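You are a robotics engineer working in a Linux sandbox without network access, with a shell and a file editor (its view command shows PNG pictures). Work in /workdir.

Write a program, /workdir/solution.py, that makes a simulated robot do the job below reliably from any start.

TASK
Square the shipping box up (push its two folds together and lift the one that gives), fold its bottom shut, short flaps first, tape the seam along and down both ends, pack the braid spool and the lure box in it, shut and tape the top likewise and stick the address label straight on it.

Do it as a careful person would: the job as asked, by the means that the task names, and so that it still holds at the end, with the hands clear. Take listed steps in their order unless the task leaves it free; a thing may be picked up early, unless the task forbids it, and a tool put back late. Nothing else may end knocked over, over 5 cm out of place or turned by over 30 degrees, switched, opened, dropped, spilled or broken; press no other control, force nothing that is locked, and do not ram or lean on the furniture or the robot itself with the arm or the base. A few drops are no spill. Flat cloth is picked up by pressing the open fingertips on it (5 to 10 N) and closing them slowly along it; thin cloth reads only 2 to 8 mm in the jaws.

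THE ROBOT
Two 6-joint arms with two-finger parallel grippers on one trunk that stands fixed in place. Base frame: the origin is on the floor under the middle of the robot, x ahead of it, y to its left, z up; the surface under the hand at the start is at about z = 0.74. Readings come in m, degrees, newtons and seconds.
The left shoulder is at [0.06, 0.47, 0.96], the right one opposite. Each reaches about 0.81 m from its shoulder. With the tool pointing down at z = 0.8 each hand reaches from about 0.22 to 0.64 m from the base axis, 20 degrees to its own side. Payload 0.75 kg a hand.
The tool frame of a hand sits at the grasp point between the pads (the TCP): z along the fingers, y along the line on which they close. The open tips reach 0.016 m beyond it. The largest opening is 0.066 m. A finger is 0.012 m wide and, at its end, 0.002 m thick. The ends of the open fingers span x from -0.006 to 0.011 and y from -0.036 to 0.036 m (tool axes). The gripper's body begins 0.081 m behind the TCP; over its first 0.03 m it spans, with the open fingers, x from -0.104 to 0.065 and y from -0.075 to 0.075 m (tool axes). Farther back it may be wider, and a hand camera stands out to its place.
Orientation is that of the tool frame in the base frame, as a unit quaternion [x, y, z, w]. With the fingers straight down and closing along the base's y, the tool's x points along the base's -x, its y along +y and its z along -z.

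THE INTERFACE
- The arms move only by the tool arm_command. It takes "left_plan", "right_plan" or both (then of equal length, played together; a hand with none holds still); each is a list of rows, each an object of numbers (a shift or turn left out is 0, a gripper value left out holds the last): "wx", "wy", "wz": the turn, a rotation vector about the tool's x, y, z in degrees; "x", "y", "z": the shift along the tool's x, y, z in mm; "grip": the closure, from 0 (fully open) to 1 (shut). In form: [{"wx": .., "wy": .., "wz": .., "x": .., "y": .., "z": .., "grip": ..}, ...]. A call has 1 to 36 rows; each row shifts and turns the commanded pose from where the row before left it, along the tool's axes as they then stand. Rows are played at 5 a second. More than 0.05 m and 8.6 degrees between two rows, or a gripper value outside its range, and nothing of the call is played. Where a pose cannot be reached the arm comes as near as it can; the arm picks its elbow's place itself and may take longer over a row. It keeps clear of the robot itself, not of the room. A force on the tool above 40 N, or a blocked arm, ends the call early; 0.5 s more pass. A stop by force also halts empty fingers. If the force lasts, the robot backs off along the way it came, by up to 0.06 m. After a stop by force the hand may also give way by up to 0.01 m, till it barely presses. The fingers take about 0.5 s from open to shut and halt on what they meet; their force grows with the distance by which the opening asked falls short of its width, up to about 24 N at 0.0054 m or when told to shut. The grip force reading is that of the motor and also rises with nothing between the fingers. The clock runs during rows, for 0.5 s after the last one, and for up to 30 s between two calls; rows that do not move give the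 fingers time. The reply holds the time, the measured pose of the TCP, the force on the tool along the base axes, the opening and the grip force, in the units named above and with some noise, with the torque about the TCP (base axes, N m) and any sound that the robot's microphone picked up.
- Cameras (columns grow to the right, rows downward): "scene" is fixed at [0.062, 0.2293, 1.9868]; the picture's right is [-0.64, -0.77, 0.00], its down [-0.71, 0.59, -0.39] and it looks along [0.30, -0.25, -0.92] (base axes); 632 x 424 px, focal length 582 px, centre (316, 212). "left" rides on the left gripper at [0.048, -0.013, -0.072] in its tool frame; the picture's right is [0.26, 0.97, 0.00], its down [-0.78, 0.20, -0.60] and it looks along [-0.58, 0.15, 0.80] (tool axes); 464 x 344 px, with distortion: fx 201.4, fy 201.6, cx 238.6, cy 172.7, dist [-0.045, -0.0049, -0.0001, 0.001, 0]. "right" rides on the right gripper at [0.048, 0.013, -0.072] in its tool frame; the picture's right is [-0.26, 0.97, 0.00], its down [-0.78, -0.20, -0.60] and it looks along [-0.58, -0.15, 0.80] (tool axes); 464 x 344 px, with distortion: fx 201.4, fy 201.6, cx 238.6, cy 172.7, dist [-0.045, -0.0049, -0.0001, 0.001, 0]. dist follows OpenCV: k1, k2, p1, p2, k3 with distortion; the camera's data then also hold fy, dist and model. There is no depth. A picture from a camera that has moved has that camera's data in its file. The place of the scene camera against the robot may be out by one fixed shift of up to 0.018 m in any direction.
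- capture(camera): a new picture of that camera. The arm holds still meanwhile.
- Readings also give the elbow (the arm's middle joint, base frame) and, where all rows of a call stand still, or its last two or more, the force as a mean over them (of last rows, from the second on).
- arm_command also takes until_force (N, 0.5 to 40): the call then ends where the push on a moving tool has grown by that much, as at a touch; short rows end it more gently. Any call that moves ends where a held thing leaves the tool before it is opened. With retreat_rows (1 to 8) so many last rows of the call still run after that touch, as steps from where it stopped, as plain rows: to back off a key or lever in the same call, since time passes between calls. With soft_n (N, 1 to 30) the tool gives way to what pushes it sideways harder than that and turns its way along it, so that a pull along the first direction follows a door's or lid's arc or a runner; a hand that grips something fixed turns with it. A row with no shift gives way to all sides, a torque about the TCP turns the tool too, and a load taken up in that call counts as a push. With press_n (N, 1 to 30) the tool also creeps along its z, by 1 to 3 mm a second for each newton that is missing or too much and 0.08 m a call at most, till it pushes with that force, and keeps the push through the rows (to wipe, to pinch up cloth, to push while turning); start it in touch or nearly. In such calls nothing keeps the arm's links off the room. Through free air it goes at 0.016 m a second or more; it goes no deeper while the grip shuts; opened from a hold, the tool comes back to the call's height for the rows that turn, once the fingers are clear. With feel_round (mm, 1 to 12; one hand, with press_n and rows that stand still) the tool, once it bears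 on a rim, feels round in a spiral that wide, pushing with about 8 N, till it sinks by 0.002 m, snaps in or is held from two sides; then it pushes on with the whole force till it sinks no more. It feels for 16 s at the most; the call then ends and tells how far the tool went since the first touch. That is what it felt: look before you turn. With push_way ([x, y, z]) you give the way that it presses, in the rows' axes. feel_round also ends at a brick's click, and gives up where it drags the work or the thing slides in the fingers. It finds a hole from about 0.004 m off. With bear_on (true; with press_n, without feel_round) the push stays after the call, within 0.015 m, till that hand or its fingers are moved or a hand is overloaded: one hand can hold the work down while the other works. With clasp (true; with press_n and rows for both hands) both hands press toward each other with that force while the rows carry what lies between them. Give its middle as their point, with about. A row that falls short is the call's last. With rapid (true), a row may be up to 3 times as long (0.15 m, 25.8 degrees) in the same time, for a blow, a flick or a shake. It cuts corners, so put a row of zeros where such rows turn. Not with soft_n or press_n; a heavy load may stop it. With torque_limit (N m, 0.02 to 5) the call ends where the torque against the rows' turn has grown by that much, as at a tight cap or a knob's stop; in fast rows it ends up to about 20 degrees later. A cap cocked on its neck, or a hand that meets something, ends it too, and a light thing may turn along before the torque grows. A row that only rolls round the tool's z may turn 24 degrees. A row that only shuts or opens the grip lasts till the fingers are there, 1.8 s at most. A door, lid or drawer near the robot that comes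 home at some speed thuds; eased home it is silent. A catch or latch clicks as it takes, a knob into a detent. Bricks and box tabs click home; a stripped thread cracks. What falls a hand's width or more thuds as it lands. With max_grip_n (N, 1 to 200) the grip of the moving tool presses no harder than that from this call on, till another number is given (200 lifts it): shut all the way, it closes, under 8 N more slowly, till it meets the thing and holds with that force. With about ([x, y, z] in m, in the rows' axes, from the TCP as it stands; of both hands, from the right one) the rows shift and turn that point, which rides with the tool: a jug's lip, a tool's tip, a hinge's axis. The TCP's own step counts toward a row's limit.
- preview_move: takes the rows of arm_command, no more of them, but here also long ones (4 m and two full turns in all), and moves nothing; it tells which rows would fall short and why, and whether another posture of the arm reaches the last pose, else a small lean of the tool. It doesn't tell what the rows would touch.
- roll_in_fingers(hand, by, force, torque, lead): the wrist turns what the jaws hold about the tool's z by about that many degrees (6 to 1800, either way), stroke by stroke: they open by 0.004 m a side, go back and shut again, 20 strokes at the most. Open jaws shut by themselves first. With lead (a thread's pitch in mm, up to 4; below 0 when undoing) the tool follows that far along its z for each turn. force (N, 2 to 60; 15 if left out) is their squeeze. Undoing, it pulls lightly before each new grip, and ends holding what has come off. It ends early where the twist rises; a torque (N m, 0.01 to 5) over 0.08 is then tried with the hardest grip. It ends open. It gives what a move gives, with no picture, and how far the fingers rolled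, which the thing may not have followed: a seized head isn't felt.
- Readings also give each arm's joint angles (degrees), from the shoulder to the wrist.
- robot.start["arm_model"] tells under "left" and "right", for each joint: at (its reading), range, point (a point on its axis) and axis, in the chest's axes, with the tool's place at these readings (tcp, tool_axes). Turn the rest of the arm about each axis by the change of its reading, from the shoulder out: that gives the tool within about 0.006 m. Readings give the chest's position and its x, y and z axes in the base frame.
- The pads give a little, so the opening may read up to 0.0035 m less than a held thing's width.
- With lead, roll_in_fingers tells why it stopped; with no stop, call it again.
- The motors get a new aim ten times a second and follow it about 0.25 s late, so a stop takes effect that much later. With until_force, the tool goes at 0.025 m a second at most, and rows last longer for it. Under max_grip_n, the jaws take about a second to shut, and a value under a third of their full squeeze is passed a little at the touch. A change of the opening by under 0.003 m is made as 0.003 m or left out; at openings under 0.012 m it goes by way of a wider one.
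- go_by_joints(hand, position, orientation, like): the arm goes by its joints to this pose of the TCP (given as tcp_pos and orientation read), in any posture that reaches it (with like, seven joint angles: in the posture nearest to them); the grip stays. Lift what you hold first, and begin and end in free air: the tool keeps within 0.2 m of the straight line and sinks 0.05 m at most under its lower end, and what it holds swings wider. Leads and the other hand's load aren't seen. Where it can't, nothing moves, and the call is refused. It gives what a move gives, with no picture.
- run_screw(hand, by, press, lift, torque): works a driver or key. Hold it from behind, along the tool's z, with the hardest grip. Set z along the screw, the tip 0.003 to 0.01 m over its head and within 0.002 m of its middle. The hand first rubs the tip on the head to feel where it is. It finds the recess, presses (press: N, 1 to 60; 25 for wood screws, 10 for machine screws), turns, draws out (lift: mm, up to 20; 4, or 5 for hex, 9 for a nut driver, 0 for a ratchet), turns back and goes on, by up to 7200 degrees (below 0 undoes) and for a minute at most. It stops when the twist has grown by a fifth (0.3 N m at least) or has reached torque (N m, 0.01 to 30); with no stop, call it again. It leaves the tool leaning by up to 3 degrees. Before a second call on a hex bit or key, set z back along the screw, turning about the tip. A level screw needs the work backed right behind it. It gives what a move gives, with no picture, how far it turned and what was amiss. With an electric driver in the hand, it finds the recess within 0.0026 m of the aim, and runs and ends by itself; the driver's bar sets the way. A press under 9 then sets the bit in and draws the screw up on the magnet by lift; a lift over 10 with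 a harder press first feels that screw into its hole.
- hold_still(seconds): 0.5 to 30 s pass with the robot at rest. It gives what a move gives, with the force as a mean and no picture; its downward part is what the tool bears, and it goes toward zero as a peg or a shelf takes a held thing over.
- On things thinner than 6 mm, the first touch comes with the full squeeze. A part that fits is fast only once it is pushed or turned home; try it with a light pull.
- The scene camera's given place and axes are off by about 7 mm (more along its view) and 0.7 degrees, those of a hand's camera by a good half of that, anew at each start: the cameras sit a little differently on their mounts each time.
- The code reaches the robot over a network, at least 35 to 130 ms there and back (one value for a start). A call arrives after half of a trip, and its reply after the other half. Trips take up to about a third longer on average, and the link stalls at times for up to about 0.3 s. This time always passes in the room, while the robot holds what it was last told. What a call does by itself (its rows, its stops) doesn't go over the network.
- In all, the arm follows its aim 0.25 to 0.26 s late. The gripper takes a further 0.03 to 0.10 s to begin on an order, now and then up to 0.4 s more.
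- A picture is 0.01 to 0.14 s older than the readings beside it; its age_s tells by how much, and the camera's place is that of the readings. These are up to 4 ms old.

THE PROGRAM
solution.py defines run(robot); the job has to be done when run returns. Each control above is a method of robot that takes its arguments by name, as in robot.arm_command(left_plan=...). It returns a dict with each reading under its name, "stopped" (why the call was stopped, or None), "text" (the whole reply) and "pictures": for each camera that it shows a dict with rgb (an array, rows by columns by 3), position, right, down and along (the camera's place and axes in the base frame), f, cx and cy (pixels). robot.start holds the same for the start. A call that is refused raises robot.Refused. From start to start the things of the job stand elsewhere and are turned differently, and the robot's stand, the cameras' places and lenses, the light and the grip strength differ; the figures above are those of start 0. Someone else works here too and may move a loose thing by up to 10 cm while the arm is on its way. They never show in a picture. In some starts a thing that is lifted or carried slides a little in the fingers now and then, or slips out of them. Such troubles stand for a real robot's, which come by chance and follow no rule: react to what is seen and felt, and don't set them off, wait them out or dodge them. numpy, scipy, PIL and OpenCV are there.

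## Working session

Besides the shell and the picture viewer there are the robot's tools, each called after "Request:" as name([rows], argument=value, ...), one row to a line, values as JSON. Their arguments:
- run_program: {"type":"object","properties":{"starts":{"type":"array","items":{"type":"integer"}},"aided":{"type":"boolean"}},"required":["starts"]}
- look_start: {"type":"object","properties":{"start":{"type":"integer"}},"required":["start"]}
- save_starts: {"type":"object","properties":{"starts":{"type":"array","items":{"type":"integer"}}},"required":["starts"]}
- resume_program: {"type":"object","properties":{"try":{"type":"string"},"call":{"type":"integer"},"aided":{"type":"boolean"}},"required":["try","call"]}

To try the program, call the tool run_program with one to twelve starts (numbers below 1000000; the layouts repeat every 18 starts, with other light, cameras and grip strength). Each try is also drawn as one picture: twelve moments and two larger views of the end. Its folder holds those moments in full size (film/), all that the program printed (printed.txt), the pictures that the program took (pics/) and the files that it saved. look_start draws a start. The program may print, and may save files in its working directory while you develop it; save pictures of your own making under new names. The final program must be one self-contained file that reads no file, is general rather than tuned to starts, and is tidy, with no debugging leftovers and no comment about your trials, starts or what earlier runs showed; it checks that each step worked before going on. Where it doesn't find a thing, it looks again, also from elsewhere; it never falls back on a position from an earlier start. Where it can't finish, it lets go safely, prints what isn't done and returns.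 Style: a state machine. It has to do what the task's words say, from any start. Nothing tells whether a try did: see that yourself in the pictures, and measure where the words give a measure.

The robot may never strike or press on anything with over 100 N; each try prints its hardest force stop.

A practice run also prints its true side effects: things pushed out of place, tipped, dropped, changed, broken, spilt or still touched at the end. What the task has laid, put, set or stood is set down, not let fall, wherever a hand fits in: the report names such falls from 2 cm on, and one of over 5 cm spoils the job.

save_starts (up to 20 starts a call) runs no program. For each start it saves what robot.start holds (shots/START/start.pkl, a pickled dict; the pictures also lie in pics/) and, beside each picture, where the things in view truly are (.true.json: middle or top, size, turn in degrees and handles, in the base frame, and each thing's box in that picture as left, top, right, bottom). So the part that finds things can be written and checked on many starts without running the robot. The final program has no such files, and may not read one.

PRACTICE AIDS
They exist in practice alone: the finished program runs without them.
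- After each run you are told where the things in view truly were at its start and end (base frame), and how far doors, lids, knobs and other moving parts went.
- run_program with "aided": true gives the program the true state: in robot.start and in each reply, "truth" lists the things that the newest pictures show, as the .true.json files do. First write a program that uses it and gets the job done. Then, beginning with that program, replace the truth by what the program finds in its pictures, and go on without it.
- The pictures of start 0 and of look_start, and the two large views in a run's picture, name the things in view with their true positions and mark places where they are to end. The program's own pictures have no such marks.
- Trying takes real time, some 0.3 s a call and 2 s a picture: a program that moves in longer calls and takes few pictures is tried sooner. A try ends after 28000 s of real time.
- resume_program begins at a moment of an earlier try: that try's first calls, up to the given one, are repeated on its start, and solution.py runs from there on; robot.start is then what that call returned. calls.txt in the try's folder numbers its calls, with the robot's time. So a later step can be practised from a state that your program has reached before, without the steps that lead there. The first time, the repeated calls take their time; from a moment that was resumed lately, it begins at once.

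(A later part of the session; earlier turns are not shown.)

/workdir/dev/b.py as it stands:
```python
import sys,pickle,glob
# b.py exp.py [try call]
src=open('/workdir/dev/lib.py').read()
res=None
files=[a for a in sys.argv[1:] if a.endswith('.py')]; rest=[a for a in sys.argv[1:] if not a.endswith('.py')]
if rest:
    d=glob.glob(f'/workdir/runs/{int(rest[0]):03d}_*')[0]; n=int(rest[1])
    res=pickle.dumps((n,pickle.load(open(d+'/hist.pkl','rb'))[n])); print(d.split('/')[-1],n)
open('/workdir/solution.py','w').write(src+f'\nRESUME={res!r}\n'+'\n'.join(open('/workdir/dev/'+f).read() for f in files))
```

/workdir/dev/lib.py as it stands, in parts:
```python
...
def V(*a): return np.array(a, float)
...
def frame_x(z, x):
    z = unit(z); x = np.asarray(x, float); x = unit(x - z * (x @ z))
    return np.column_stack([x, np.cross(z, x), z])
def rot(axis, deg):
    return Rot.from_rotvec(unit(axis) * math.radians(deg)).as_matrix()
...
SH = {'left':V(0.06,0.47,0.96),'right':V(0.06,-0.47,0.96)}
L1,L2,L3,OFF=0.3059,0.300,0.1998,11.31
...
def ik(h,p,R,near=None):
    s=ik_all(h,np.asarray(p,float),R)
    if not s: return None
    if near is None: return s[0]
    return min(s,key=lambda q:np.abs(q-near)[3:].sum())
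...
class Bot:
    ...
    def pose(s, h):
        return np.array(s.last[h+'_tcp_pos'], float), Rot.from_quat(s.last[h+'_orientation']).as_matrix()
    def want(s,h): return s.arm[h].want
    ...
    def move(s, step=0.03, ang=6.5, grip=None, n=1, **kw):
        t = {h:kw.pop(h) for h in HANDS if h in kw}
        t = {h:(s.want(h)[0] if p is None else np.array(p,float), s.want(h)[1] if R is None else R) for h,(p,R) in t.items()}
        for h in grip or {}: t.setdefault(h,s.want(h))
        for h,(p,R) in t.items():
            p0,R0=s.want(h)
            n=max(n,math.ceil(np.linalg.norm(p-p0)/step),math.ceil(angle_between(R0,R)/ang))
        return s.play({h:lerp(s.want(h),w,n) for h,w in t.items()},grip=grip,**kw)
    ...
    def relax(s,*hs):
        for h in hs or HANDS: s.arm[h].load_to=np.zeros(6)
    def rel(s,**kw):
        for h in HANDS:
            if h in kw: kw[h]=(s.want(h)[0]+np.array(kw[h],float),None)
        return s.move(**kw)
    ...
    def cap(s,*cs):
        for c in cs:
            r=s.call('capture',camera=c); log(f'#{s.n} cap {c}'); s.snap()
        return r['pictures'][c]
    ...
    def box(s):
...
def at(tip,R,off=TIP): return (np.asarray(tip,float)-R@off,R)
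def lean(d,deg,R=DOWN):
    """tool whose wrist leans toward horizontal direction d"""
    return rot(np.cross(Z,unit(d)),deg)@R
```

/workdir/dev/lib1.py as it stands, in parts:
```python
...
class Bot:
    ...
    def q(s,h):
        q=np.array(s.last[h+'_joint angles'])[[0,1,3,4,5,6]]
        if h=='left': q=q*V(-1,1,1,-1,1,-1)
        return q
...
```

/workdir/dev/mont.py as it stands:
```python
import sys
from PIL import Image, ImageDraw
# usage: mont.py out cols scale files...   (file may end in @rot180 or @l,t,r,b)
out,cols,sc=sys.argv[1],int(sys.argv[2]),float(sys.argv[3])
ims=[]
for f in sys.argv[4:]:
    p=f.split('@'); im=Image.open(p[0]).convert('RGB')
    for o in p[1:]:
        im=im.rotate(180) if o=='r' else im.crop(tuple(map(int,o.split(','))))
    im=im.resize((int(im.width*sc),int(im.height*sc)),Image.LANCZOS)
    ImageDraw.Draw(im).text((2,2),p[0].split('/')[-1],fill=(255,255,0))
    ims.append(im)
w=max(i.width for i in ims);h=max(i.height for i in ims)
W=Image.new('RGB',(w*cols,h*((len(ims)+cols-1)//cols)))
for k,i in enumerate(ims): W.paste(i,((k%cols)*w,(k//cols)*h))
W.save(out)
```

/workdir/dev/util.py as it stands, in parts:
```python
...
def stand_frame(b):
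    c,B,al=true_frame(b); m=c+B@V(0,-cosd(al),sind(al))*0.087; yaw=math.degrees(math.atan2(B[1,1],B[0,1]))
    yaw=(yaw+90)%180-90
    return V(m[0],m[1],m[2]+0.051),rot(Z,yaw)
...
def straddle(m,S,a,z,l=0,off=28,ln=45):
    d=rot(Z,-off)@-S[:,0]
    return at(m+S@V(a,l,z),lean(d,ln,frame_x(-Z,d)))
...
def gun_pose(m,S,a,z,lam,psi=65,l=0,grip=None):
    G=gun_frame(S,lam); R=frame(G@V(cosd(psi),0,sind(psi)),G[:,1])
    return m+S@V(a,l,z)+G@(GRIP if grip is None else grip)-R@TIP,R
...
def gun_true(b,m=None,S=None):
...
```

Request:
resume_program(try="046_start4", call=148, aided=true)

```text
start 4: the program ran to its end; ended at 290 s after 17 calls; force stops 0; side effects: order carton front bottom is still touched; order gun is still touched; picture: runs/050_start4/film.png
truly, at the start (base frame, m): shipping box middle [0.45, -0.09, 0.742], turned -90.0 degrees; braid spool middle [0.41, 0.085, 0.76], turned -173.0 degrees; shipping box inside top [0.405, -0.09, 0.828], turned -90.0 degrees; lure box middle [0.389, 0.234, 0.757], turned -20.0 degrees; address label middle [0.57, 0.14, 0.815], turned -90.0 degrees; shipping box front bottom flap middle [0.356, -0.09, 0.742], turned to 0.0 degrees (shut 90.0, open 0.0); shipping box left bottom flap middle [0.36, -0.055, 0.749], turned to 0.0 degrees (shut 90.0, open 0.0); shipping box back bottom flap middle [0.356, -0.26, 0.752], turned to 0.0 degrees (shut 90.0, open 0.0); shipping box left wall middle [0.45, -0.055, 0.749], turned to 2.0 degrees (shut 90.0, open 0.0); shipping box back wall middle [0.45, -0.26, 0.752], turned to 178.0 degrees (shut 90.0, open 0.0); label feeder middle [0.596, 0.14, 0.777], turned -90.0 degrees; shipping box left top flap middle [0.54, -0.055, 0.749], turned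 to 0.0 degrees (shut 90.0, open 0.0); shipping box front top flap middle [0.544, -0.09, 0.742], turned to 0.0 degrees (shut 90.0, open 0.0); shipping box back top flap middle [0.544, -0.26, 0.752], turned to 0.0 degrees (shut 90.0, open 0.0); black crank grip middle [0.48, 0.485, 0.766], turned -90.0 degrees; gold cap nut middle [0.55, 0.5, 0.757], turned -90.0 degrees
truly, at the end (base frame, m): shipping box middle [0.434, 0.007, 0.876], turned -170.0 degrees; braid spool middle [0.404, 0.088, 0.76], turned -176.0 degrees; shipping box inside top [0.45, -0.078, 0.921], turned -170.0 degrees; lure box middle [0.389, 0.234, 0.757], turned -20.0 degrees; address label middle [0.57, 0.14, 0.815], turned -90.0 degrees; shipping box right bottom flap middle [0.371, -0.093, 0.923], turned to 90.0 degrees (shut 90.0, open 0.0); shipping box right wall middle [0.329, -0.101, 0.876], turned to 89.0 degrees (shut 90.0, open 0.0); shipping box front bottom flap middle [0.442, -0.035, 0.927], turned to 90.3 degrees (shut 90.0, open 0.0); shipping box back bottom flap middle [0.457, -0.131, 0.954], turned to 51.6 degrees (shut 90.0, open 0.0); red tape gun middle [0.486, -0.196, 1.062], turned 152.0 degrees; shipping box back wall middle [0.463, -0.164, 0.876], turned to 91.0 degrees (shut 90.0, open 0.0); shipping box right top flap middle [0.329, -0.1, 0.787], turned to 0.2 degrees (shut 90.0, open 0.0); shipping box left bottom flap middle [0.526, -0.064, 0.923], turned to 90.0 degrees (shut 90.0, open 0.0); shipping box back top flap middle [0.462, -0.163, 0.783], turned to 1.6 degrees (shut 90.0, open 0.0); shipping box left top flap middle [0.569, -0.057, 0.787], turned to -0.3 degrees (shut 90.0, open 0.0); label feeder middle [0.596, 0.14, 0.777], turned -90.0 degrees
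truly, parts that move: shipping box front bottom flap turns from 90 (shut) to 0 (open) degrees: 0 at the start, 0 to 90.3 on the way, 90.3 at the end; shipping box left bottom flap turns from 90 (shut) to 0 (open) degrees: 0 at the start, 0 to 90 on the way, 90 at the end; shipping box back bottom flap turns from 90 (shut) to 0 (open) degrees: 0 at the start, 0 to 89.7 on the way, 51.6 at the end; shipping box left wall turns from 90 (shut) to 0 (open) degrees: 2 at the start, 2 to 2 on the way, 2 at the end; shipping box back wall turns from 90 (shut) to 0 (open) degrees: 178 at the start, 89.7 to 178 on the way, 91 at the end; shipping box left top flap turns from 90 (shut) to 0 (open) degrees: 0 at the start, -0.3 to 0 on the way, -0.3 at the end; shipping box front top flap turns from 90 (shut) to 0 (open) degrees: 0 at the start, 0 to 0 on the way, 0 at the end; shipping box back top flap turns from 90 (shut) to 0 (open) degrees: 0 at the start, 0 to 1.6 on the way, 1.6 at the end
```

```bash
cd /workdir; ./dev/L
```

```text
/workdir/runs/050_start4
    gun: grip [-243.   41.   10.] psi 50 de -1 roller [-150.   -3.  -42.] lam -21 off -1
#149  r 157 31 1096 e -1 2 -2 F -1 10 -1 w22
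    gun: grip [-243.   41.   10.] psi 50 de -1 roller [-145.    2.  -53.] lam -21 off -0
#150  r 191 4 1099 e -19 9 1 F -4 12 -4 w23
    gun: grip [-245.   40.    9.] psi 51 de 6 roller [-140.    1.  -70.] lam -11 off 0
#151  r 193 3 1120 e -17 8 -3 F -5 3 -10 w23
    !! None ['heard: rip']
    gun: grip [-245.   39.   10.] psi 50 de 6 roller [-137.   -3.  -49.] lam -11 off -0
    BOX[0.434, -0.047, 0.876] y148 t90 babof=90 fbof=90 lbof=90 rbof=90 rw=88
#152  r 210 -8 1150 e -17 9 -3 F -5 4 -9 w23
    !! None ['heard: rip']
    gun: grip [-245.   40.   10.] psi 51 de 6 roller [-137.   -4.  -26.] lam -7 off -1
    BOX[0.434, -0.047, 0.876] y148 t90 babof=90 fbof=90 lbof=90 rbof=90 rw=88
#153  r 235 -24 1173 e -16 9 -2 F -4 4 -10 w23
    !! None ['heard: rip']
    gun: grip [-247.   40.   10.] psi 51 de 7 roller [-137.   -6.  -10.] lam 0 off -1
    BOX[0.434, -0.047, 0.876] y148 t90 babof=90 fbof=90 lbof=90 rbof=90 rw=88
#154  r 280 -52 1181 e -15 10 -1 F -1 10 -1 w23
    gun: grip [-249.   39.   12.] psi 51 de 7 roller [-124.   -9.   -8.] lam 9 off -2
    BOX[0.441, -0.054, 0.876] y150 t90 babof=90 fbof=90 lbof=90 rbof=90 rw=88
#156  l 419 -131 980 e 0 0 -4 F 2 -3 -3 w66
#157  l 467 30 979 e 2 0 -5 F 7 -7 0 w66
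    !! None ['heard: snap']
    BOX[0.556, 0.023, 0.876] y143 t90 babof=53 fbof=53 lbof=88 rbof=88 rw=90
    gun: grip [-250.   39.   11.] psi 49 de 1 roller [-65.   5.  -6.] lam -0 off 1
#158  r 368 -111 1184 e 2 -3 -2 F -6 -4 -10 w22
    gun: grip [-254.   38.   12.] psi 50 de 0 roller [-19.  -4. -10.] lam 8 off -0
    BOX[0.556, 0.023, 0.876] y143 t90 babof=53 fbof=53 lbof=88 rbof=88 rw=90
#159  r 446 -164 1178 e 2 -4 -2 F -7 -3 -9 w22
    gun: grip [-254.   37.   11.] psi 51 de 0 roller [ 29.  -8. -12.] lam 18 off -1
    BOX[0.556, 0.023, 0.876] y143 t90 babof=53 fbof=53 lbof=88 rbof=88 rw=90
#160  r 498 -198 1172 e 2 -4 -2 F -10 -2 -10 w22
    gun: grip [-255.   38.   12.] psi 50 de 1 roller [ 66.  -7. -12.] lam 24 off -1
    BOX[0.556, 0.023, 0.876] y143 t90 babof=53 fbof=53 lbof=88 rbof=88 rw=90
#161  r 541 -228 1168 e 1 -5 -3 F -11 -2 -10 w22
    gun: grip [-255.   38.   10.] psi 51 de 1 roller [105.  -8. -12.] lam 27 off -1
    BOX[0.556, 0.023, 0.876] y143 t90 babof=53 fbof=53 lbof=88 rbof=88 rw=90
#163  l 346 -86 987 e 0 0 -1 F -4 8 0 w66
#164  l 348 -93 949 e 2 -7 23 F 1 -3 13 w66
    BOX[0.434, 0.007, 0.876] y-170 t90 babof=52 batf=2 fbof=90 lbof=90 rbof=90 rw=89
```

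```bash
cd /workdir/dev; cat > f4.py <<'E'
def exp(b):
    m,S=stand_frame(b); b.mem.update(m=m,S=S); gun_true(b,m,S)
    g=b.mem['grip']; psi=b.mem['psi']; g[1]=0.038
    P=lambda a,z,lam:gun_pose(m,S,a,z,lam,psi=psi,grip=g)
    err=lambda:S.T@(b.pose('right')[0]-b.want('right')[0])
    b.move(right=P(-0.15,-0.045,-30)); gun_true(b,m,S)
    b.move(right=P(-0.092,-0.045,-30),step=0.008); gun_true(b,m,S)
    b.move(right=P(-0.095,-0.005,-25),step=0.006); gun_true(b,m,S)
    z=-0.005
    while z<0.035 and err()[0]<-0.008:
        z+=0.004; b.move(right=P(-0.097,z,-25)); gun_true(b,m,S)
    z-=0.004; b.move(right=P(-0.075,z,-10),step=0.008); gun_true(b,m,S); b.box()
    b.cap('scene')
    b.relax(); b.rel(left=(0,0,0.06)); b.rel(left=S@V(-0.05,0.16,0.0)); b.box(); gun_true(b,m,S)
    for a,lam in((-0.03,10),(0.03,22),(0.09,28)):
        z+=np.clip(err()[2]-0.011,-0.004,0.004)
        b.move(right=P(a,z,lam),step=0.008); gun_true(b,m,S); b.box()
    b.cap('scene'); b.mem.update(z=z,g=g,ps=psi)
    b.move(left=straddle(m,S,-0.04,0.05)); b.move(left=straddle(m,S,-0.04,-0.012),step=0.008); b.box(); b.cap('scene')
E
python3 b.py util.py f4.py 46 148
```

```text
046_start4 148
```

Request:
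resume_program(try="046_start4", call=148, aided=true)

```text
start 4: the program ran to its end; ended at 290 s after 23 calls; force stops 0; side effects: order carton back bottom is still touched; order carton front bottom is still touched; order gun is still touched; picture: runs/051_start4/film.png
truly, at the start (base frame, m): shipping box middle [0.45, -0.09, 0.742], turned -90.0 degrees; braid spool middle [0.41, 0.085, 0.76], turned -173.0 degrees; shipping box inside top [0.405, -0.09, 0.828], turned -90.0 degrees; lure box middle [0.389, 0.234, 0.757], turned -20.0 degrees; address label middle [0.57, 0.14, 0.815], turned -90.0 degrees; shipping box front bottom flap middle [0.356, -0.09, 0.742], turned to 0.0 degrees (shut 90.0, open 0.0); shipping box left bottom flap middle [0.36, -0.055, 0.749], turned to 0.0 degrees (shut 90.0, open 0.0); shipping box back bottom flap middle [0.356, -0.26, 0.752], turned to 0.0 degrees (shut 90.0, open 0.0); shipping box left wall middle [0.45, -0.055, 0.749], turned to 2.0 degrees (shut 90.0, open 0.0); shipping box back wall middle [0.45, -0.26, 0.752], turned to 178.0 degrees (shut 90.0, open 0.0); label feeder middle [0.596, 0.14, 0.777], turned -90.0 degrees; shipping box left top flap middle [0.54, -0.055, 0.749], turned to 0.0 degrees (shut 90.0, open 0.0); shipping box front top flap middle [0.544, -0.09, 0.742], turned to 0.0 degrees (shut 90.0, open 0.0); shipping box back top flap middle [0.544, -0.26, 0.752], turned to 0.0 degrees (shut 90.0, open 0.0); black crank grip middle [0.48, 0.485, 0.766], turned -90.0 degrees; gold cap nut middle [0.55, 0.5, 0.757], turned -90.0 degrees
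truly, at the end (base frame, m): shipping box middle [0.435, -0.048, 0.876], turned 147.0 degrees; braid spool middle [0.41, 0.085, 0.76], turned -173.0 degrees; shipping box inside top [0.387, -0.12, 0.921], turned 147.0 degrees; lure box middle [0.389, 0.234, 0.757], turned -20.0 degrees; address label middle [0.57, 0.14, 0.815], turned -90.0 degrees; shipping box right bottom flap middle [0.319, -0.076, 0.923], turned to 89.7 degrees (shut 90.0, open 0.0); shipping box front bottom flap middle [0.411, -0.084, 0.929], turned to 88.1 degrees (shut 90.0, open 0.0); shipping box back bottom flap middle [0.358, -0.153, 0.929], turned to 87.2 degrees (shut 90.0, open 0.0); shipping box right wall middle [0.283, -0.051, 0.876], turned to 88.0 degrees (shut 90.0, open 0.0); shipping box back wall middle [0.335, -0.189, 0.876], turned to 92.0 degrees (shut 90.0, open 0.0); shipping box left bottom flap middle [0.451, -0.161, 0.923], turned to 89.7 degrees (shut 90.0, open 0.0); red tape gun middle [0.47, -0.182, 1.093], turned 150.0 degrees; shipping box right top flap middle [0.283, -0.051, 0.787], turned to 0.2 degrees (shut 90.0, open 0.0); shipping box left wall middle [0.486, -0.186, 0.876], turned to 88.0 degrees (shut 90.0, open 0.0); label feeder middle [0.596, 0.14, 0.777], turned -90.0 degrees; leaflet middle [0.784, -0.175, 0.873], turned -90.0 degrees
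truly, parts that move: shipping box front bottom flap turns from 90 (shut) to 0 (open) degrees: 0 at the start, 0 to 90.3 on the way, 88.1 at the end; shipping box left bottom flap turns from 90 (shut) to 0 (open) degrees: 0 at the start, 0 to 90 on the way, 89.7 at the end; shipping box back bottom flap turns from 90 (shut) to 0 (open) degrees: 0 at the start, 0 to 89.8 on the way, 87.2 at the end; shipping box left wall turns from 90 (shut) to 0 (open) degrees: 2 at the start, 2 to 88 on the way, 88 at the end; shipping box back wall turns from 90 (shut) to 0 (open) degrees: 178 at the start, 92 to 178 on the way, 92 at the end; shipping box left top flap turns from 90 (shut) to 0 (open) degrees: 0 at the start, 0 to 0 on the way, 0 at the end; shipping box front top flap turns from 90 (shut) to 0 (open) degrees: 0 at the start, 0 to 0 on the way, 0 at the end; shipping box back top flap turns from 90 (shut) to 0 (open) degrees: 0 at the start, 0 to 0 on the way, 0 at the end
```

```bash
cd /workdir; ./dev/L
```

```text
/workdir/runs/051_start4
    gun: grip [-243.   41.   10.] psi 50 de -1 roller [-150.   -3.  -42.] lam -21 off -1
#149  r 123 51 1083 e -2 0 1 F 1 -9 -6 w22
    gun: grip [-241.   41.   10.] psi 49 de -1 roller [-151.    3.  -41.] lam -30 off 1
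#150  r 157 26 1083 e -17 8 1 F -4 12 -4 w23
    gun: grip [-243.   40.    9.] psi 50 de 7 roller [-140.    5.  -64.] lam -21 off 1
#151  r 172 17 1132 e -15 6 -4 F -4 3 -9 w23
    !! None ['heard: rip']
    gun: grip [-244.   39.   10.] psi 50 de 6 roller [-139.   -2.  -26.] lam -17 off -0
#152  r 172 16 1137 e -13 5 -2 F -3 0 -8 w23
    gun: grip [-244.   40.   10.] psi 50 de 6 roller [-140.   -0.  -22.] lam -17 off 0
#153  r 172 16 1142 e -13 5 -2 F -2 -2 -9 w23
    gun: grip [-244.   40.    9.] psi 51 de 7 roller [-140.   -3.  -17.] lam -17 off -0
#154  r 172 17 1147 e -13 5 -1 F -3 -1 -10 w23
    gun: grip [-244.   40.   10.] psi 51 de 7 roller [-140.   -3.  -12.] lam -17 off -0
#155  r 172 16 1151 e -13 5 -1 F -3 -2 -9 w23
    gun: grip [-244.   40.    9.] psi 51 de 7 roller [-140.   -3.   -8.] lam -17 off -0
#156  r 172 16 1154 e -13 5 -2 F -4 -2 -9 w23
    gun: grip [-244.   40.   10.] psi 50 de 7 roller [-141.   -2.   -5.] lam -16 off 0
#157  r 172 16 1158 e -13 5 -1 F -3 -3 -8 w23
    gun: grip [-245.   40.   10.] psi 50 de 6 roller [-139.   -0.   -1.] lam -17 off 0
#158  r 173 16 1163 e -12 4 -1 F -3 -3 -6 w23
    gun: grip [-244.   40.    9.] psi 51 de 7 roller [-136.   -1.    5.] lam -17 off -0
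#159  r 176 14 1169 e -8 2 2 F -1 -7 -8 w23
    gun: grip [-244.   40.   10.] psi 50 de 6 roller [-127.   -2.   14.] lam -18 off 0
#160  r 184 12 1171 e -1 1 -1 F 0 -9 -9 w22
    gun: grip [-246.   41.   10.] psi 50 de 1 roller [-99.  -1.  26.] lam -24 off -0
#161  r 255 -34 1197 e 2 0 0 F 2 9 2 w22
    gun: grip [-249.   39.   10.] psi 51 de 0 roller [-70.  -4.  22.] lam -10 off -1
    BOX[0.435, -0.045, 0.876] y147 t90 babof=90 fbof=90 lbof=90 rbof=90 rw=88
#163  l 416 -133 982 e -3 -1 -2 F -2 3 -3 w66
#164  l 467 31 978 e 2 2 -6 F 6 -7 0 w66
    BOX[0.435, -0.045, 0.876] y147 t90 babof=82 fbof=81 lbof=90 rbof=90 rw=88
    gun: grip [-249.   41.   10.] psi 51 de 0 roller [-70.  -3.  26.] lam -10 off -0
#165  r 365 -109 1214 e 1 -2 8 F -5 -4 -5 w22
    !! None ['heard: snap']
    gun: grip [-253.   39.   12.] psi 53 de 0 roller [-25.  -9.  22.] lam 9 off -1
    BOX[0.435, -0.044, 0.876] y147 t90 babof=85 fbof=86 lbof=90 rbof=90 rw=88
#166  r 456 -170 1207 e -3 0 11 F -6 0 -1 w22
    !! None ['heard: rip, rip, rip']
    gun: grip [-254.   38.   11.] psi 53 de 1 roller [27. -8. 20.] lam 21 off -1
    BOX[0.435, -0.044, 0.876] y147 t90 babof=86 fbof=87 lbof=90 rbof=90 rw=88
#167  r 527 -216 1198 e -3 1 10 F -10 -1 -3 w22
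    !! None ['heard: rip, rip']
    gun: grip [-255.   38.   10.] psi 52 de 1 roller [82. -7. 20.] lam 28 off -2
    BOX[0.435, -0.044, 0.876] y147 t90 babof=86 fbof=87 lbof=90 rbof=90 rw=88
#169  l 343 -88 987 e -3 -1 -2 F -4 8 -1 w66
#170  l 346 -94 952 e 0 -8 26 F 1 -2 14 w66
    BOX[0.435, -0.048, 0.876] y147 t90 babof=87 fbof=88 lbof=90 rbof=90 rw=88
```

```bash
cd /workdir; ls runs/051_start4/pics; python3 dev/mont.py /tmp/a.png 3 2.2 $(ls runs/051_start4/pics/*scene.png | tail -3 | sed 's/$/@240,130,440,330/')
```

```text
192_scene.json
192_scene.png
207_scene.json
207_scene.png
213_scene.json
213_scene.png
216_scene.json
216_scene.png
```

View /tmp/a.png

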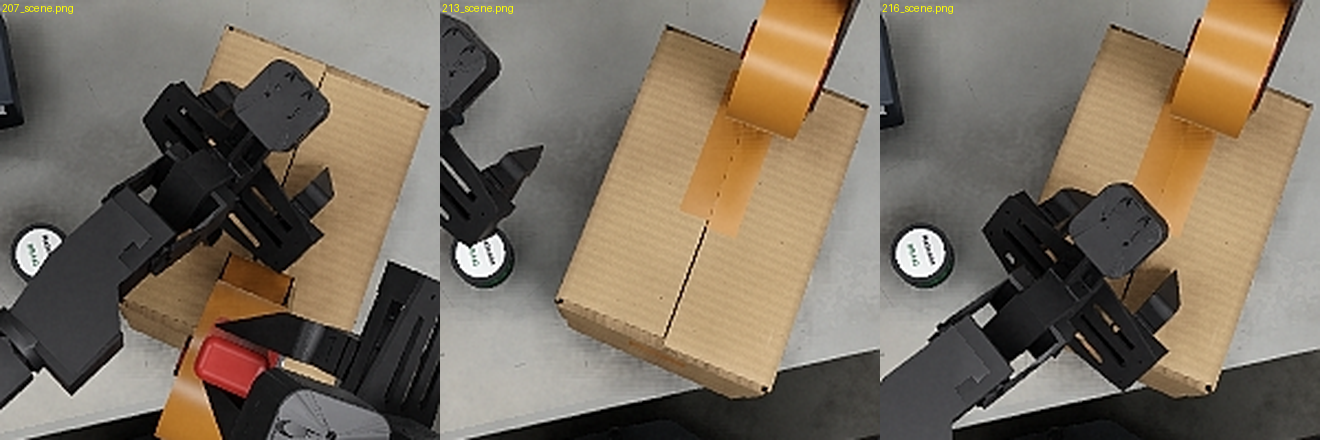

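```bash
cd /workdir/dev; cat > f4.py <<'E'
def exp(b):
    m,S=stand_frame(b); b.mem.update(m=m,S=S); gun_true(b,m,S)
    g=b.mem['grip']; psi=b.mem['psi']; g[1]=0.038
    P=lambda a,z,lam:gun_pose(m,S,a,z,lam,psi=psi,grip=g)
    err=lambda:S.T@(b.pose('right')[0]-b.want('right')[0])
    b.move(right=P(-0.15,-0.045,-20)); gun_true(b,m,S)
    b.move(right=P(-0.092,-0.045,-20),step=0.008); gun_true(b,m,S)
    b.move(right=P(-0.092,-0.02,-10),step=0.006); gun_true(b,m,S)
    b.move(right=P(-0.092,-0.005,0),step=0.006); gun_true(b,m,S)
    z=-0.005
    while z<0.035 and err()[0]<-0.008:
        z+=0.004; b.move(right=P(-0.092,z,0)); gun_true(b,m,S)
    z-=0.006; b.move(right=P(-0.07,z,5),step=0.008); gun_true(b,m,S); b.box()
    b.relax(); b.rel(left=(0,0,0.06)); b.rel(left=S@V(-0.05,0.16,0.0)); b.box(); gun_true(b,m,S)
    for a,lam in((-0.03,12),(0.03,22),(0.09,28)):
        z+=np.clip(err()[2]-0.012,-0.004,0.004)
        b.move(right=P(a,z,lam),step=0.008); gun_true(b,m,S); b.box()
    b.cap('scene'); b.mem.update(z=z,g=g,ps=psi)
    b.move(left=straddle(m,S,-0.04,0.05)); b.move(left=straddle(m,S,-0.04,-0.005),step=0.008); b.box()
    for a,lam in((0.115,35),(0.13,42),(0.145,50)):
        b.move(right=P(a,z,lam),step=0.006); gun_true(b,m,S); b.box()
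    for a,dz,lam in((0.125,-0.012,55),(0.115,-0.03,58),(0.115,-0.06,60)):
        b.move(right=P(a,z+dz,lam),step=0.006); gun_true(b,m,S); b.box()
E
python3 b.py util.py f4.py 46 148
```

```text
046_start4 148
```

Request:
resume_program(try="046_start4", call=148, aided=true)

```text
start 4: the program ran to its end; ended at 300 s after 26 calls; force stops 0; side effects: order carton front bottom is still touched; order gun is still touched; picture: runs/052_start4/film.png
truly, at the start (base frame, m): shipping box middle [0.45, -0.09, 0.742], turned -90.0 degrees; braid spool middle [0.41, 0.085, 0.76], turned -173.0 degrees; shipping box inside top [0.405, -0.09, 0.828], turned -90.0 degrees; lure box middle [0.389, 0.234, 0.757], turned -20.0 degrees; address label middle [0.57, 0.14, 0.815], turned -90.0 degrees; shipping box front bottom flap middle [0.356, -0.09, 0.742], turned to 0.0 degrees (shut 90.0, open 0.0); shipping box left bottom flap middle [0.36, -0.055, 0.749], turned to 0.0 degrees (shut 90.0, open 0.0); shipping box back bottom flap middle [0.356, -0.26, 0.752], turned to 0.0 degrees (shut 90.0, open 0.0); shipping box left wall middle [0.45, -0.055, 0.749], turned to 2.0 degrees (shut 90.0, open 0.0); shipping box back wall middle [0.45, -0.26, 0.752], turned to 178.0 degrees (shut 90.0, open 0.0); label feeder middle [0.596, 0.14, 0.777], turned -90.0 degrees; shipping box left top flap middle [0.54, -0.055, 0.749], turned to 0.0 degrees (shut 90.0, open 0.0); shipping box front top flap middle [0.544, -0.09, 0.742], turned to 0.0 degrees (shut 90.0, open 0.0); shipping box back top flap middle [0.544, -0.26, 0.752], turned to 0.0 degrees (shut 90.0, open 0.0); black crank grip middle [0.48, 0.485, 0.766], turned -90.0 degrees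; gold cap nut middle [0.55, 0.5, 0.757], turned -90.0 degrees
truly, at the end (base frame, m): shipping box middle [0.435, -0.045, 0.876], turned 147.0 degrees; braid spool middle [0.41, 0.085, 0.76], turned -173.0 degrees; shipping box inside top [0.388, -0.118, 0.921], turned 147.0 degrees; lure box middle [0.389, 0.234, 0.757], turned -20.0 degrees; address label middle [0.57, 0.14, 0.815], turned -90.0 degrees; shipping box right bottom flap middle [0.319, -0.075, 0.923], turned to 90.0 degrees (shut 90.0, open 0.0); shipping box front bottom flap middle [0.411, -0.082, 0.927], turned to 90.3 degrees (shut 90.0, open 0.0); shipping box back bottom flap middle [0.36, -0.152, 0.927], turned to 89.9 degrees (shut 90.0, open 0.0); shipping box right wall middle [0.283, -0.051, 0.876], turned to 88.0 degrees (shut 90.0, open 0.0); shipping box back wall middle [0.336, -0.188, 0.876], turned to 92.0 degrees (shut 90.0, open 0.0); shipping box left bottom flap middle [0.452, -0.158, 0.923], turned to 90.0 degrees (shut 90.0, open 0.0); red tape gun middle [0.554, -0.207, 1.033], turned 131.0 degrees; shipping box right top flap middle [0.283, -0.051, 0.787], turned to 0.2 degrees (shut 90.0, open 0.0); shipping box left wall middle [0.488, -0.183, 0.876], turned to 88.0 degrees (shut 90.0, open 0.0); shipping box left top flap middle [0.488, -0.183, 0.787], turned to -0.3 degrees (shut 90.0, open 0.0); leaflet middle [0.784, -0.175, 0.873], turned -90.0 degrees
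truly, parts that move: shipping box front bottom flap turns from 90 (shut) to 0 (open) degrees: 0 at the start, 0 to 90.3 on the way, 90.3 at the end; shipping box left bottom flap turns from 90 (shut) to 0 (open) degrees: 0 at the start, 0 to 90 on the way, 90 at the end; shipping box back bottom flap turns from 90 (shut) to 0 (open) degrees: 0 at the start, 0 to 89.9 on the way, 89.9 at the end; shipping box left wall turns from 90 (shut) to 0 (open) degrees: 2 at the start, 2 to 88 on the way, 88 at the end; shipping box back wall turns from 90 (shut) to 0 (open) degrees: 178 at the start, 91.9 to 178 on the way, 92 at the end; shipping box left top flap turns from 90 (shut) to 0 (open) degrees: 0 at the start, -0.3 to 0 on the way, -0.3 at the end; shipping box front top flap turns from 90 (shut) to 0 (open) degrees: 0 at the start, 0 to 0 on the way, 0 at the end; shipping box back top flap turns from 90 (shut) to 0 (open) degrees: 0 at the start, 0 to 0 on the way, 0 at the end
```

```bash
cd /workdir; ./dev/L
```

```text
/workdir/runs/052_start4
    gun: grip [-243.   41.   10.] psi 50 de -1 roller [-150.   -3.  -42.] lam -21 off -1
#149  r 156 32 1106 e -1 2 -2 F -2 10 -1 w22
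    gun: grip [-243.   41.   10.] psi 50 de -1 roller [-147.    2.  -45.] lam -21 off 0
#150  r 188 6 1108 e -17 7 1 F -4 11 -4 w23
    gun: grip [-245.   40.   10.] psi 50 de 6 roller [-141.    1.  -60.] lam -12 off 1
#151  r 224 -17 1147 e -15 8 -3 F -5 3 -10 w23
    !! None ['heard: rip']
    gun: grip [-247.   40.   10.] psi 51 de 6 roller [-139.   -3.  -35.] lam -2 off -1
#152  r 262 -41 1174 e -13 7 -2 F -4 6 -7 w23
    !! None ['heard: rip']
    gun: grip [-248.   40.   10.] psi 52 de 6 roller [-138.   -9.  -14.] lam 7 off -2
#153  r 262 -42 1180 e -13 6 1 F -5 1 -10 w23
    gun: grip [-249.   40.   11.] psi 52 de 6 roller [-139.  -11.   -8.] lam 8 off -2
#154  r 262 -42 1184 e -13 6 0 F -6 0 -10 w23
    gun: grip [-248.   40.   10.] psi 52 de 6 roller [-140.  -11.   -5.] lam 8 off -2
#155  r 262 -42 1187 e -13 6 0 F -7 -2 -8 w23
    gun: grip [-248.   39.   10.] psi 52 de 6 roller [-137.   -9.   -1.] lam 7 off -2
#156  r 265 -44 1196 e -11 4 4 F -6 -4 -9 w23
    !! None ['heard: rip']
    gun: grip [-248.   41.   10.] psi 52 de 7 roller [-135.   -7.    7.] lam 8 off -1
#157  r 265 -44 1196 e -10 4 1 F -5 -4 -9 w23
    gun: grip [-249.   40.   10.] psi 52 de 6 roller [-134.   -9.    8.] lam 7 off -2
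#158  r 267 -45 1202 e -8 4 2 F -5 -4 -7 w23
    gun: grip [-249.   40.   11.] psi 52 de 6 roller [-128.   -7.   13.] lam 7 off -1
#159  r 277 -50 1202 e 2 -2 -1 F -4 -6 -10 w22
    gun: grip [-250.   40.   11.] psi 51 de -1 roller [-79.  -5.  17.] lam -2 off -1
#160  r 313 -74 1205 e 0 -1 5 F 4 8 4 w22
    gun: grip [-252.   39.   11.] psi 52 de -1 roller [-57.  -4.  15.] lam 2 off -1
    BOX[0.434, -0.046, 0.876] y147 t90 babof=90 fbof=90 lbof=90 rbof=90 rw=88
#161  l 419 -130 977 e 0 1 -7 F -4 7 -8 w66
#162  l 469 31 979 e 4 2 -5 F 6 -6 -1 w66
    !! None ['heard: rip']
    BOX[0.434, -0.046, 0.876] y147 t90 babof=90 fbof=90 lbof=90 rbof=90 rw=88
    gun: grip [-252.   40.   13.] psi 39 de -1 roller [-59.  48.  18.] lam 3 off 12
#163  r 370 -113 1208 e -2 -1 12 F -6 -4 -1 w22
    gun: grip [-253.   39.   13.] psi 40 de 0 roller [-26.  48.  18.] lam 11 off 12
    BOX[0.434, -0.046, 0.876] y147 t90 babof=90 fbof=90 lbof=90 rbof=90 rw=88
#164  r 455 -170 1203 e -3 0 13 F -6 0 -1 w22
    !! None ['heard: snap']
    gun: grip [-255.   38.   13.] psi 40 de 1 roller [26. 48. 18.] lam 21 off 12
    BOX[0.435, -0.045, 0.876] y147 t90 babof=90 fbof=90 lbof=90 rbof=90 rw=88
#165  r 525 -216 1194 e -5 1 11 F -10 -1 -3 w22
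    gun: grip [-254.   38.   13.] psi 39 de 1 roller [83. 48. 19.] lam 28 off 12
    BOX[0.435, -0.045, 0.876] y147 t90 babof=90 fbof=90 lbof=90 rbof=90 rw=88
#167  l 344 -87 985 e -3 -1 -3 F -4 7 -1 w66
#168  l 346 -92 950 e 0 -6 16 F 0 -1 10 w66
    BOX[0.434, -0.046, 0.876] y147 t90 babof=90 fbof=90 lbof=90 rbof=90 rw=88
#169  r 570 -246 1180 e -5 1 9 F -13 -1 -5 w22
    gun: grip [-255.   39.   11.] psi 40 de 1 roller [104.  47.  17.] lam 36 off 11
    BOX[0.435, -0.045, 0.876] y147 t90 babof=90 fbof=90 lbof=90 rbof=90 rw=88
   IK? right [ 0.601 -0.264  1.159] 0.605 [  4.  41.  27.  59.  93. -19.] [  4.  41.  27.  60.  93. -19.]
#170  r 597 -272 1163 e -13 -2 8 F 6 1 8 w22
    gun: grip [-254.   40.   10.] psi 39 de 2 roller [115.  47.  18.] lam 43 off 12
    BOX[0.435, -0.045, 0.876] y147 t90 babof=90 fbof=90 lbof=90 rbof=90 rw=88
#171  r 609 -297 1131 e -37 -3 -3 F -13 0 -2 w22
    gun: grip [-253.   41.   10.] psi 36 de 4 roller [104.  46.  18.] lam 53 off 15
    BOX[0.435, -0.045, 0.876] y147 t90 babof=90 fbof=90 lbof=90 rbof=90 rw=88
#172  r 616 -295 1110 e -27 -4 4 F -14 0 0 w22
    gun: grip [-254.   42.   11.] psi 35 de 6 roller [89. 54. 18.] lam 60 off 16
    BOX[0.435, -0.045, 0.876] y147 t90 babof=90 fbof=90 lbof=90 rbof=90 rw=88
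#173  r 624 -296 1092 e -18 -5 14 F 8 -2 10 w23
    gun: grip [-253.   41.   10.] psi 35 de 6 roller [85. 60. 17.] lam 65 off 16
    BOX[0.435, -0.044, 0.876] y147 t90 babof=90 fbof=90 lbof=90 rbof=90 rw=88
#174  r 635 -299 1065 e -12 -5 24 F -11 1 8 w26
    gun: grip [-253.   40.   12.] psi 36 de 11 roller [79. 62. 18.] lam 72 off 16
    BOX[0.435, -0.045, 0.876] y147 t90 babof=90 fbof=90 lbof=90 rbof=90 rw=88
```

```bash
cd /workdir/dev; cat >> util.py <<'E'
def side_hold(m,S,a,z,l=0.058,ln=42):
    return at(m+S@V(a,l,z),lean(S[:,1],ln,frame_x(-Z,S[:,1])))
E
python3 - <<'E'
from lib import *
exec(open('util.py').read())
m=V(0.39,-0.115,0.927)
for top in (0.927,0.845):
  for yaw in (-35,-20):
    S=rot(Z,yaw); m[2]=top; print(top,yaw)
    for a in (-0.04,0,0.04):
        for ln in (30,42,55):
            p,R=side_hold(m,S,a,0,ln=ln); w=p-L3*R[:,2]-SH['left']; print(a,ln,round(np.linalg.norm(w),3),end='; ')
    print()
    for psi in (50,60,70):
        o=[]
        for a,z,lam in((-0.21,0.03,0),(-0.15,-0.045,-20),(-0.09,0,0),(0.09,0,28),(0.13,0,42),(0.145,0,50),(0.115,-0.03,55),(0.115,-0.06,58)):
            p,R=gun_pose(m,S,a,z,lam,psi=psi,grip=V(-0.25,0.038,0.01)); w=p-L3*R[:,2]-SH['right']; q=ik('right',p,R)
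            o.append(f"{np.linalg.norm(w):.2f}/{'' if q is None else int(q[4])}")
        print(psi,o)
E
```

```text
0.927 -35
-0.04 30 0.599; -0.04 42 0.587; -0.04 55 0.576; 0 30 0.637; 0 42 0.625; 0 55 0.615; 0.04 30 0.675; 0.04 42 0.664; 0.04 55 0.655; 
50 ['0.54/63', '0.49/60', '0.49/50', '0.55/77', '0.61/', '0.63/', '0.61/', '0.61/']
60 ['0.50/50', '0.46/50', '0.45/35', '0.52/64', '0.57/78', '0.60/85', '0.57/81', '0.57/81']
70 ['0.47/39', '0.43/43', '0.41/20', '0.48/54', '0.53/67', '0.56/72', '0.54/70', '0.53/71']
0.927 -20
-0.04 30 0.564; -0.04 42 0.541; -0.04 55 0.52; 0 30 0.598; 0 42 0.576; 0 55 0.556; 0.04 30 0.632; 0.04 42 0.611; 0.04 55 0.593; 
50 ['0.49/56', '0.42/48', '0.46/50', '0.61/', '0.68/', '0.72/', '0.69/', '0.69/']
60 ['0.45/41', '0.38/36', '0.43/35', '0.58/80', '0.65/', '0.68/', '0.66/', '0.66/']
70 ['0.41/26', '0.35/28', '0.39/21', '0.54/69', '0.61/', '0.65/', '0.62/', '0.62/']
0.845 -35
-0.04 30 0.584; -0.04 42 0.574; -0.04 55 0.569; 0 30 0.623; 0 42 0.614; 0 55 0.608; 0.04 30 0.662; 0.04 42 0.653; 0.04 55 0.648; 
50 ['0.48/49', '0.45/51', '0.43/35', '0.51/66', '0.57/83', '0.61/', '0.59/89', '0.59/89']
60 ['0.45/38', '0.42/44', '0.39/20', '0.47/57', '0.54/72', '0.57/79', '0.55/77', '0.56/78']
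70 ['0.42/31', '0.39/42', '0.36/11', '0.44/50', '0.50/64', '0.54/69', '0.52/69', '0.52/70']
0.845 -20
-0.04 30 0.547; -0.04 42 0.527; -0.04 55 0.512; 0 30 0.582; 0 42 0.563; 0 55 0.549; 0.04 30 0.617; 0.04 42 0.6; 0.04 55 0.586; 
50 ['0.42/40', '0.37/37', '0.40/35', '0.57/83', '0.65/', '0.69/', '0.68/', '0.68/']
60 ['0.39/26', '0.34/30', '0.37/21', '0.54/72', '0.62/', '0.66/', '0.64/', '0.65/']
70 ['0.35/14', '0.31/31', '0.33/12', '0.51/64', '0.59/77', '0.62/', '0.61/', '0.61/']
```

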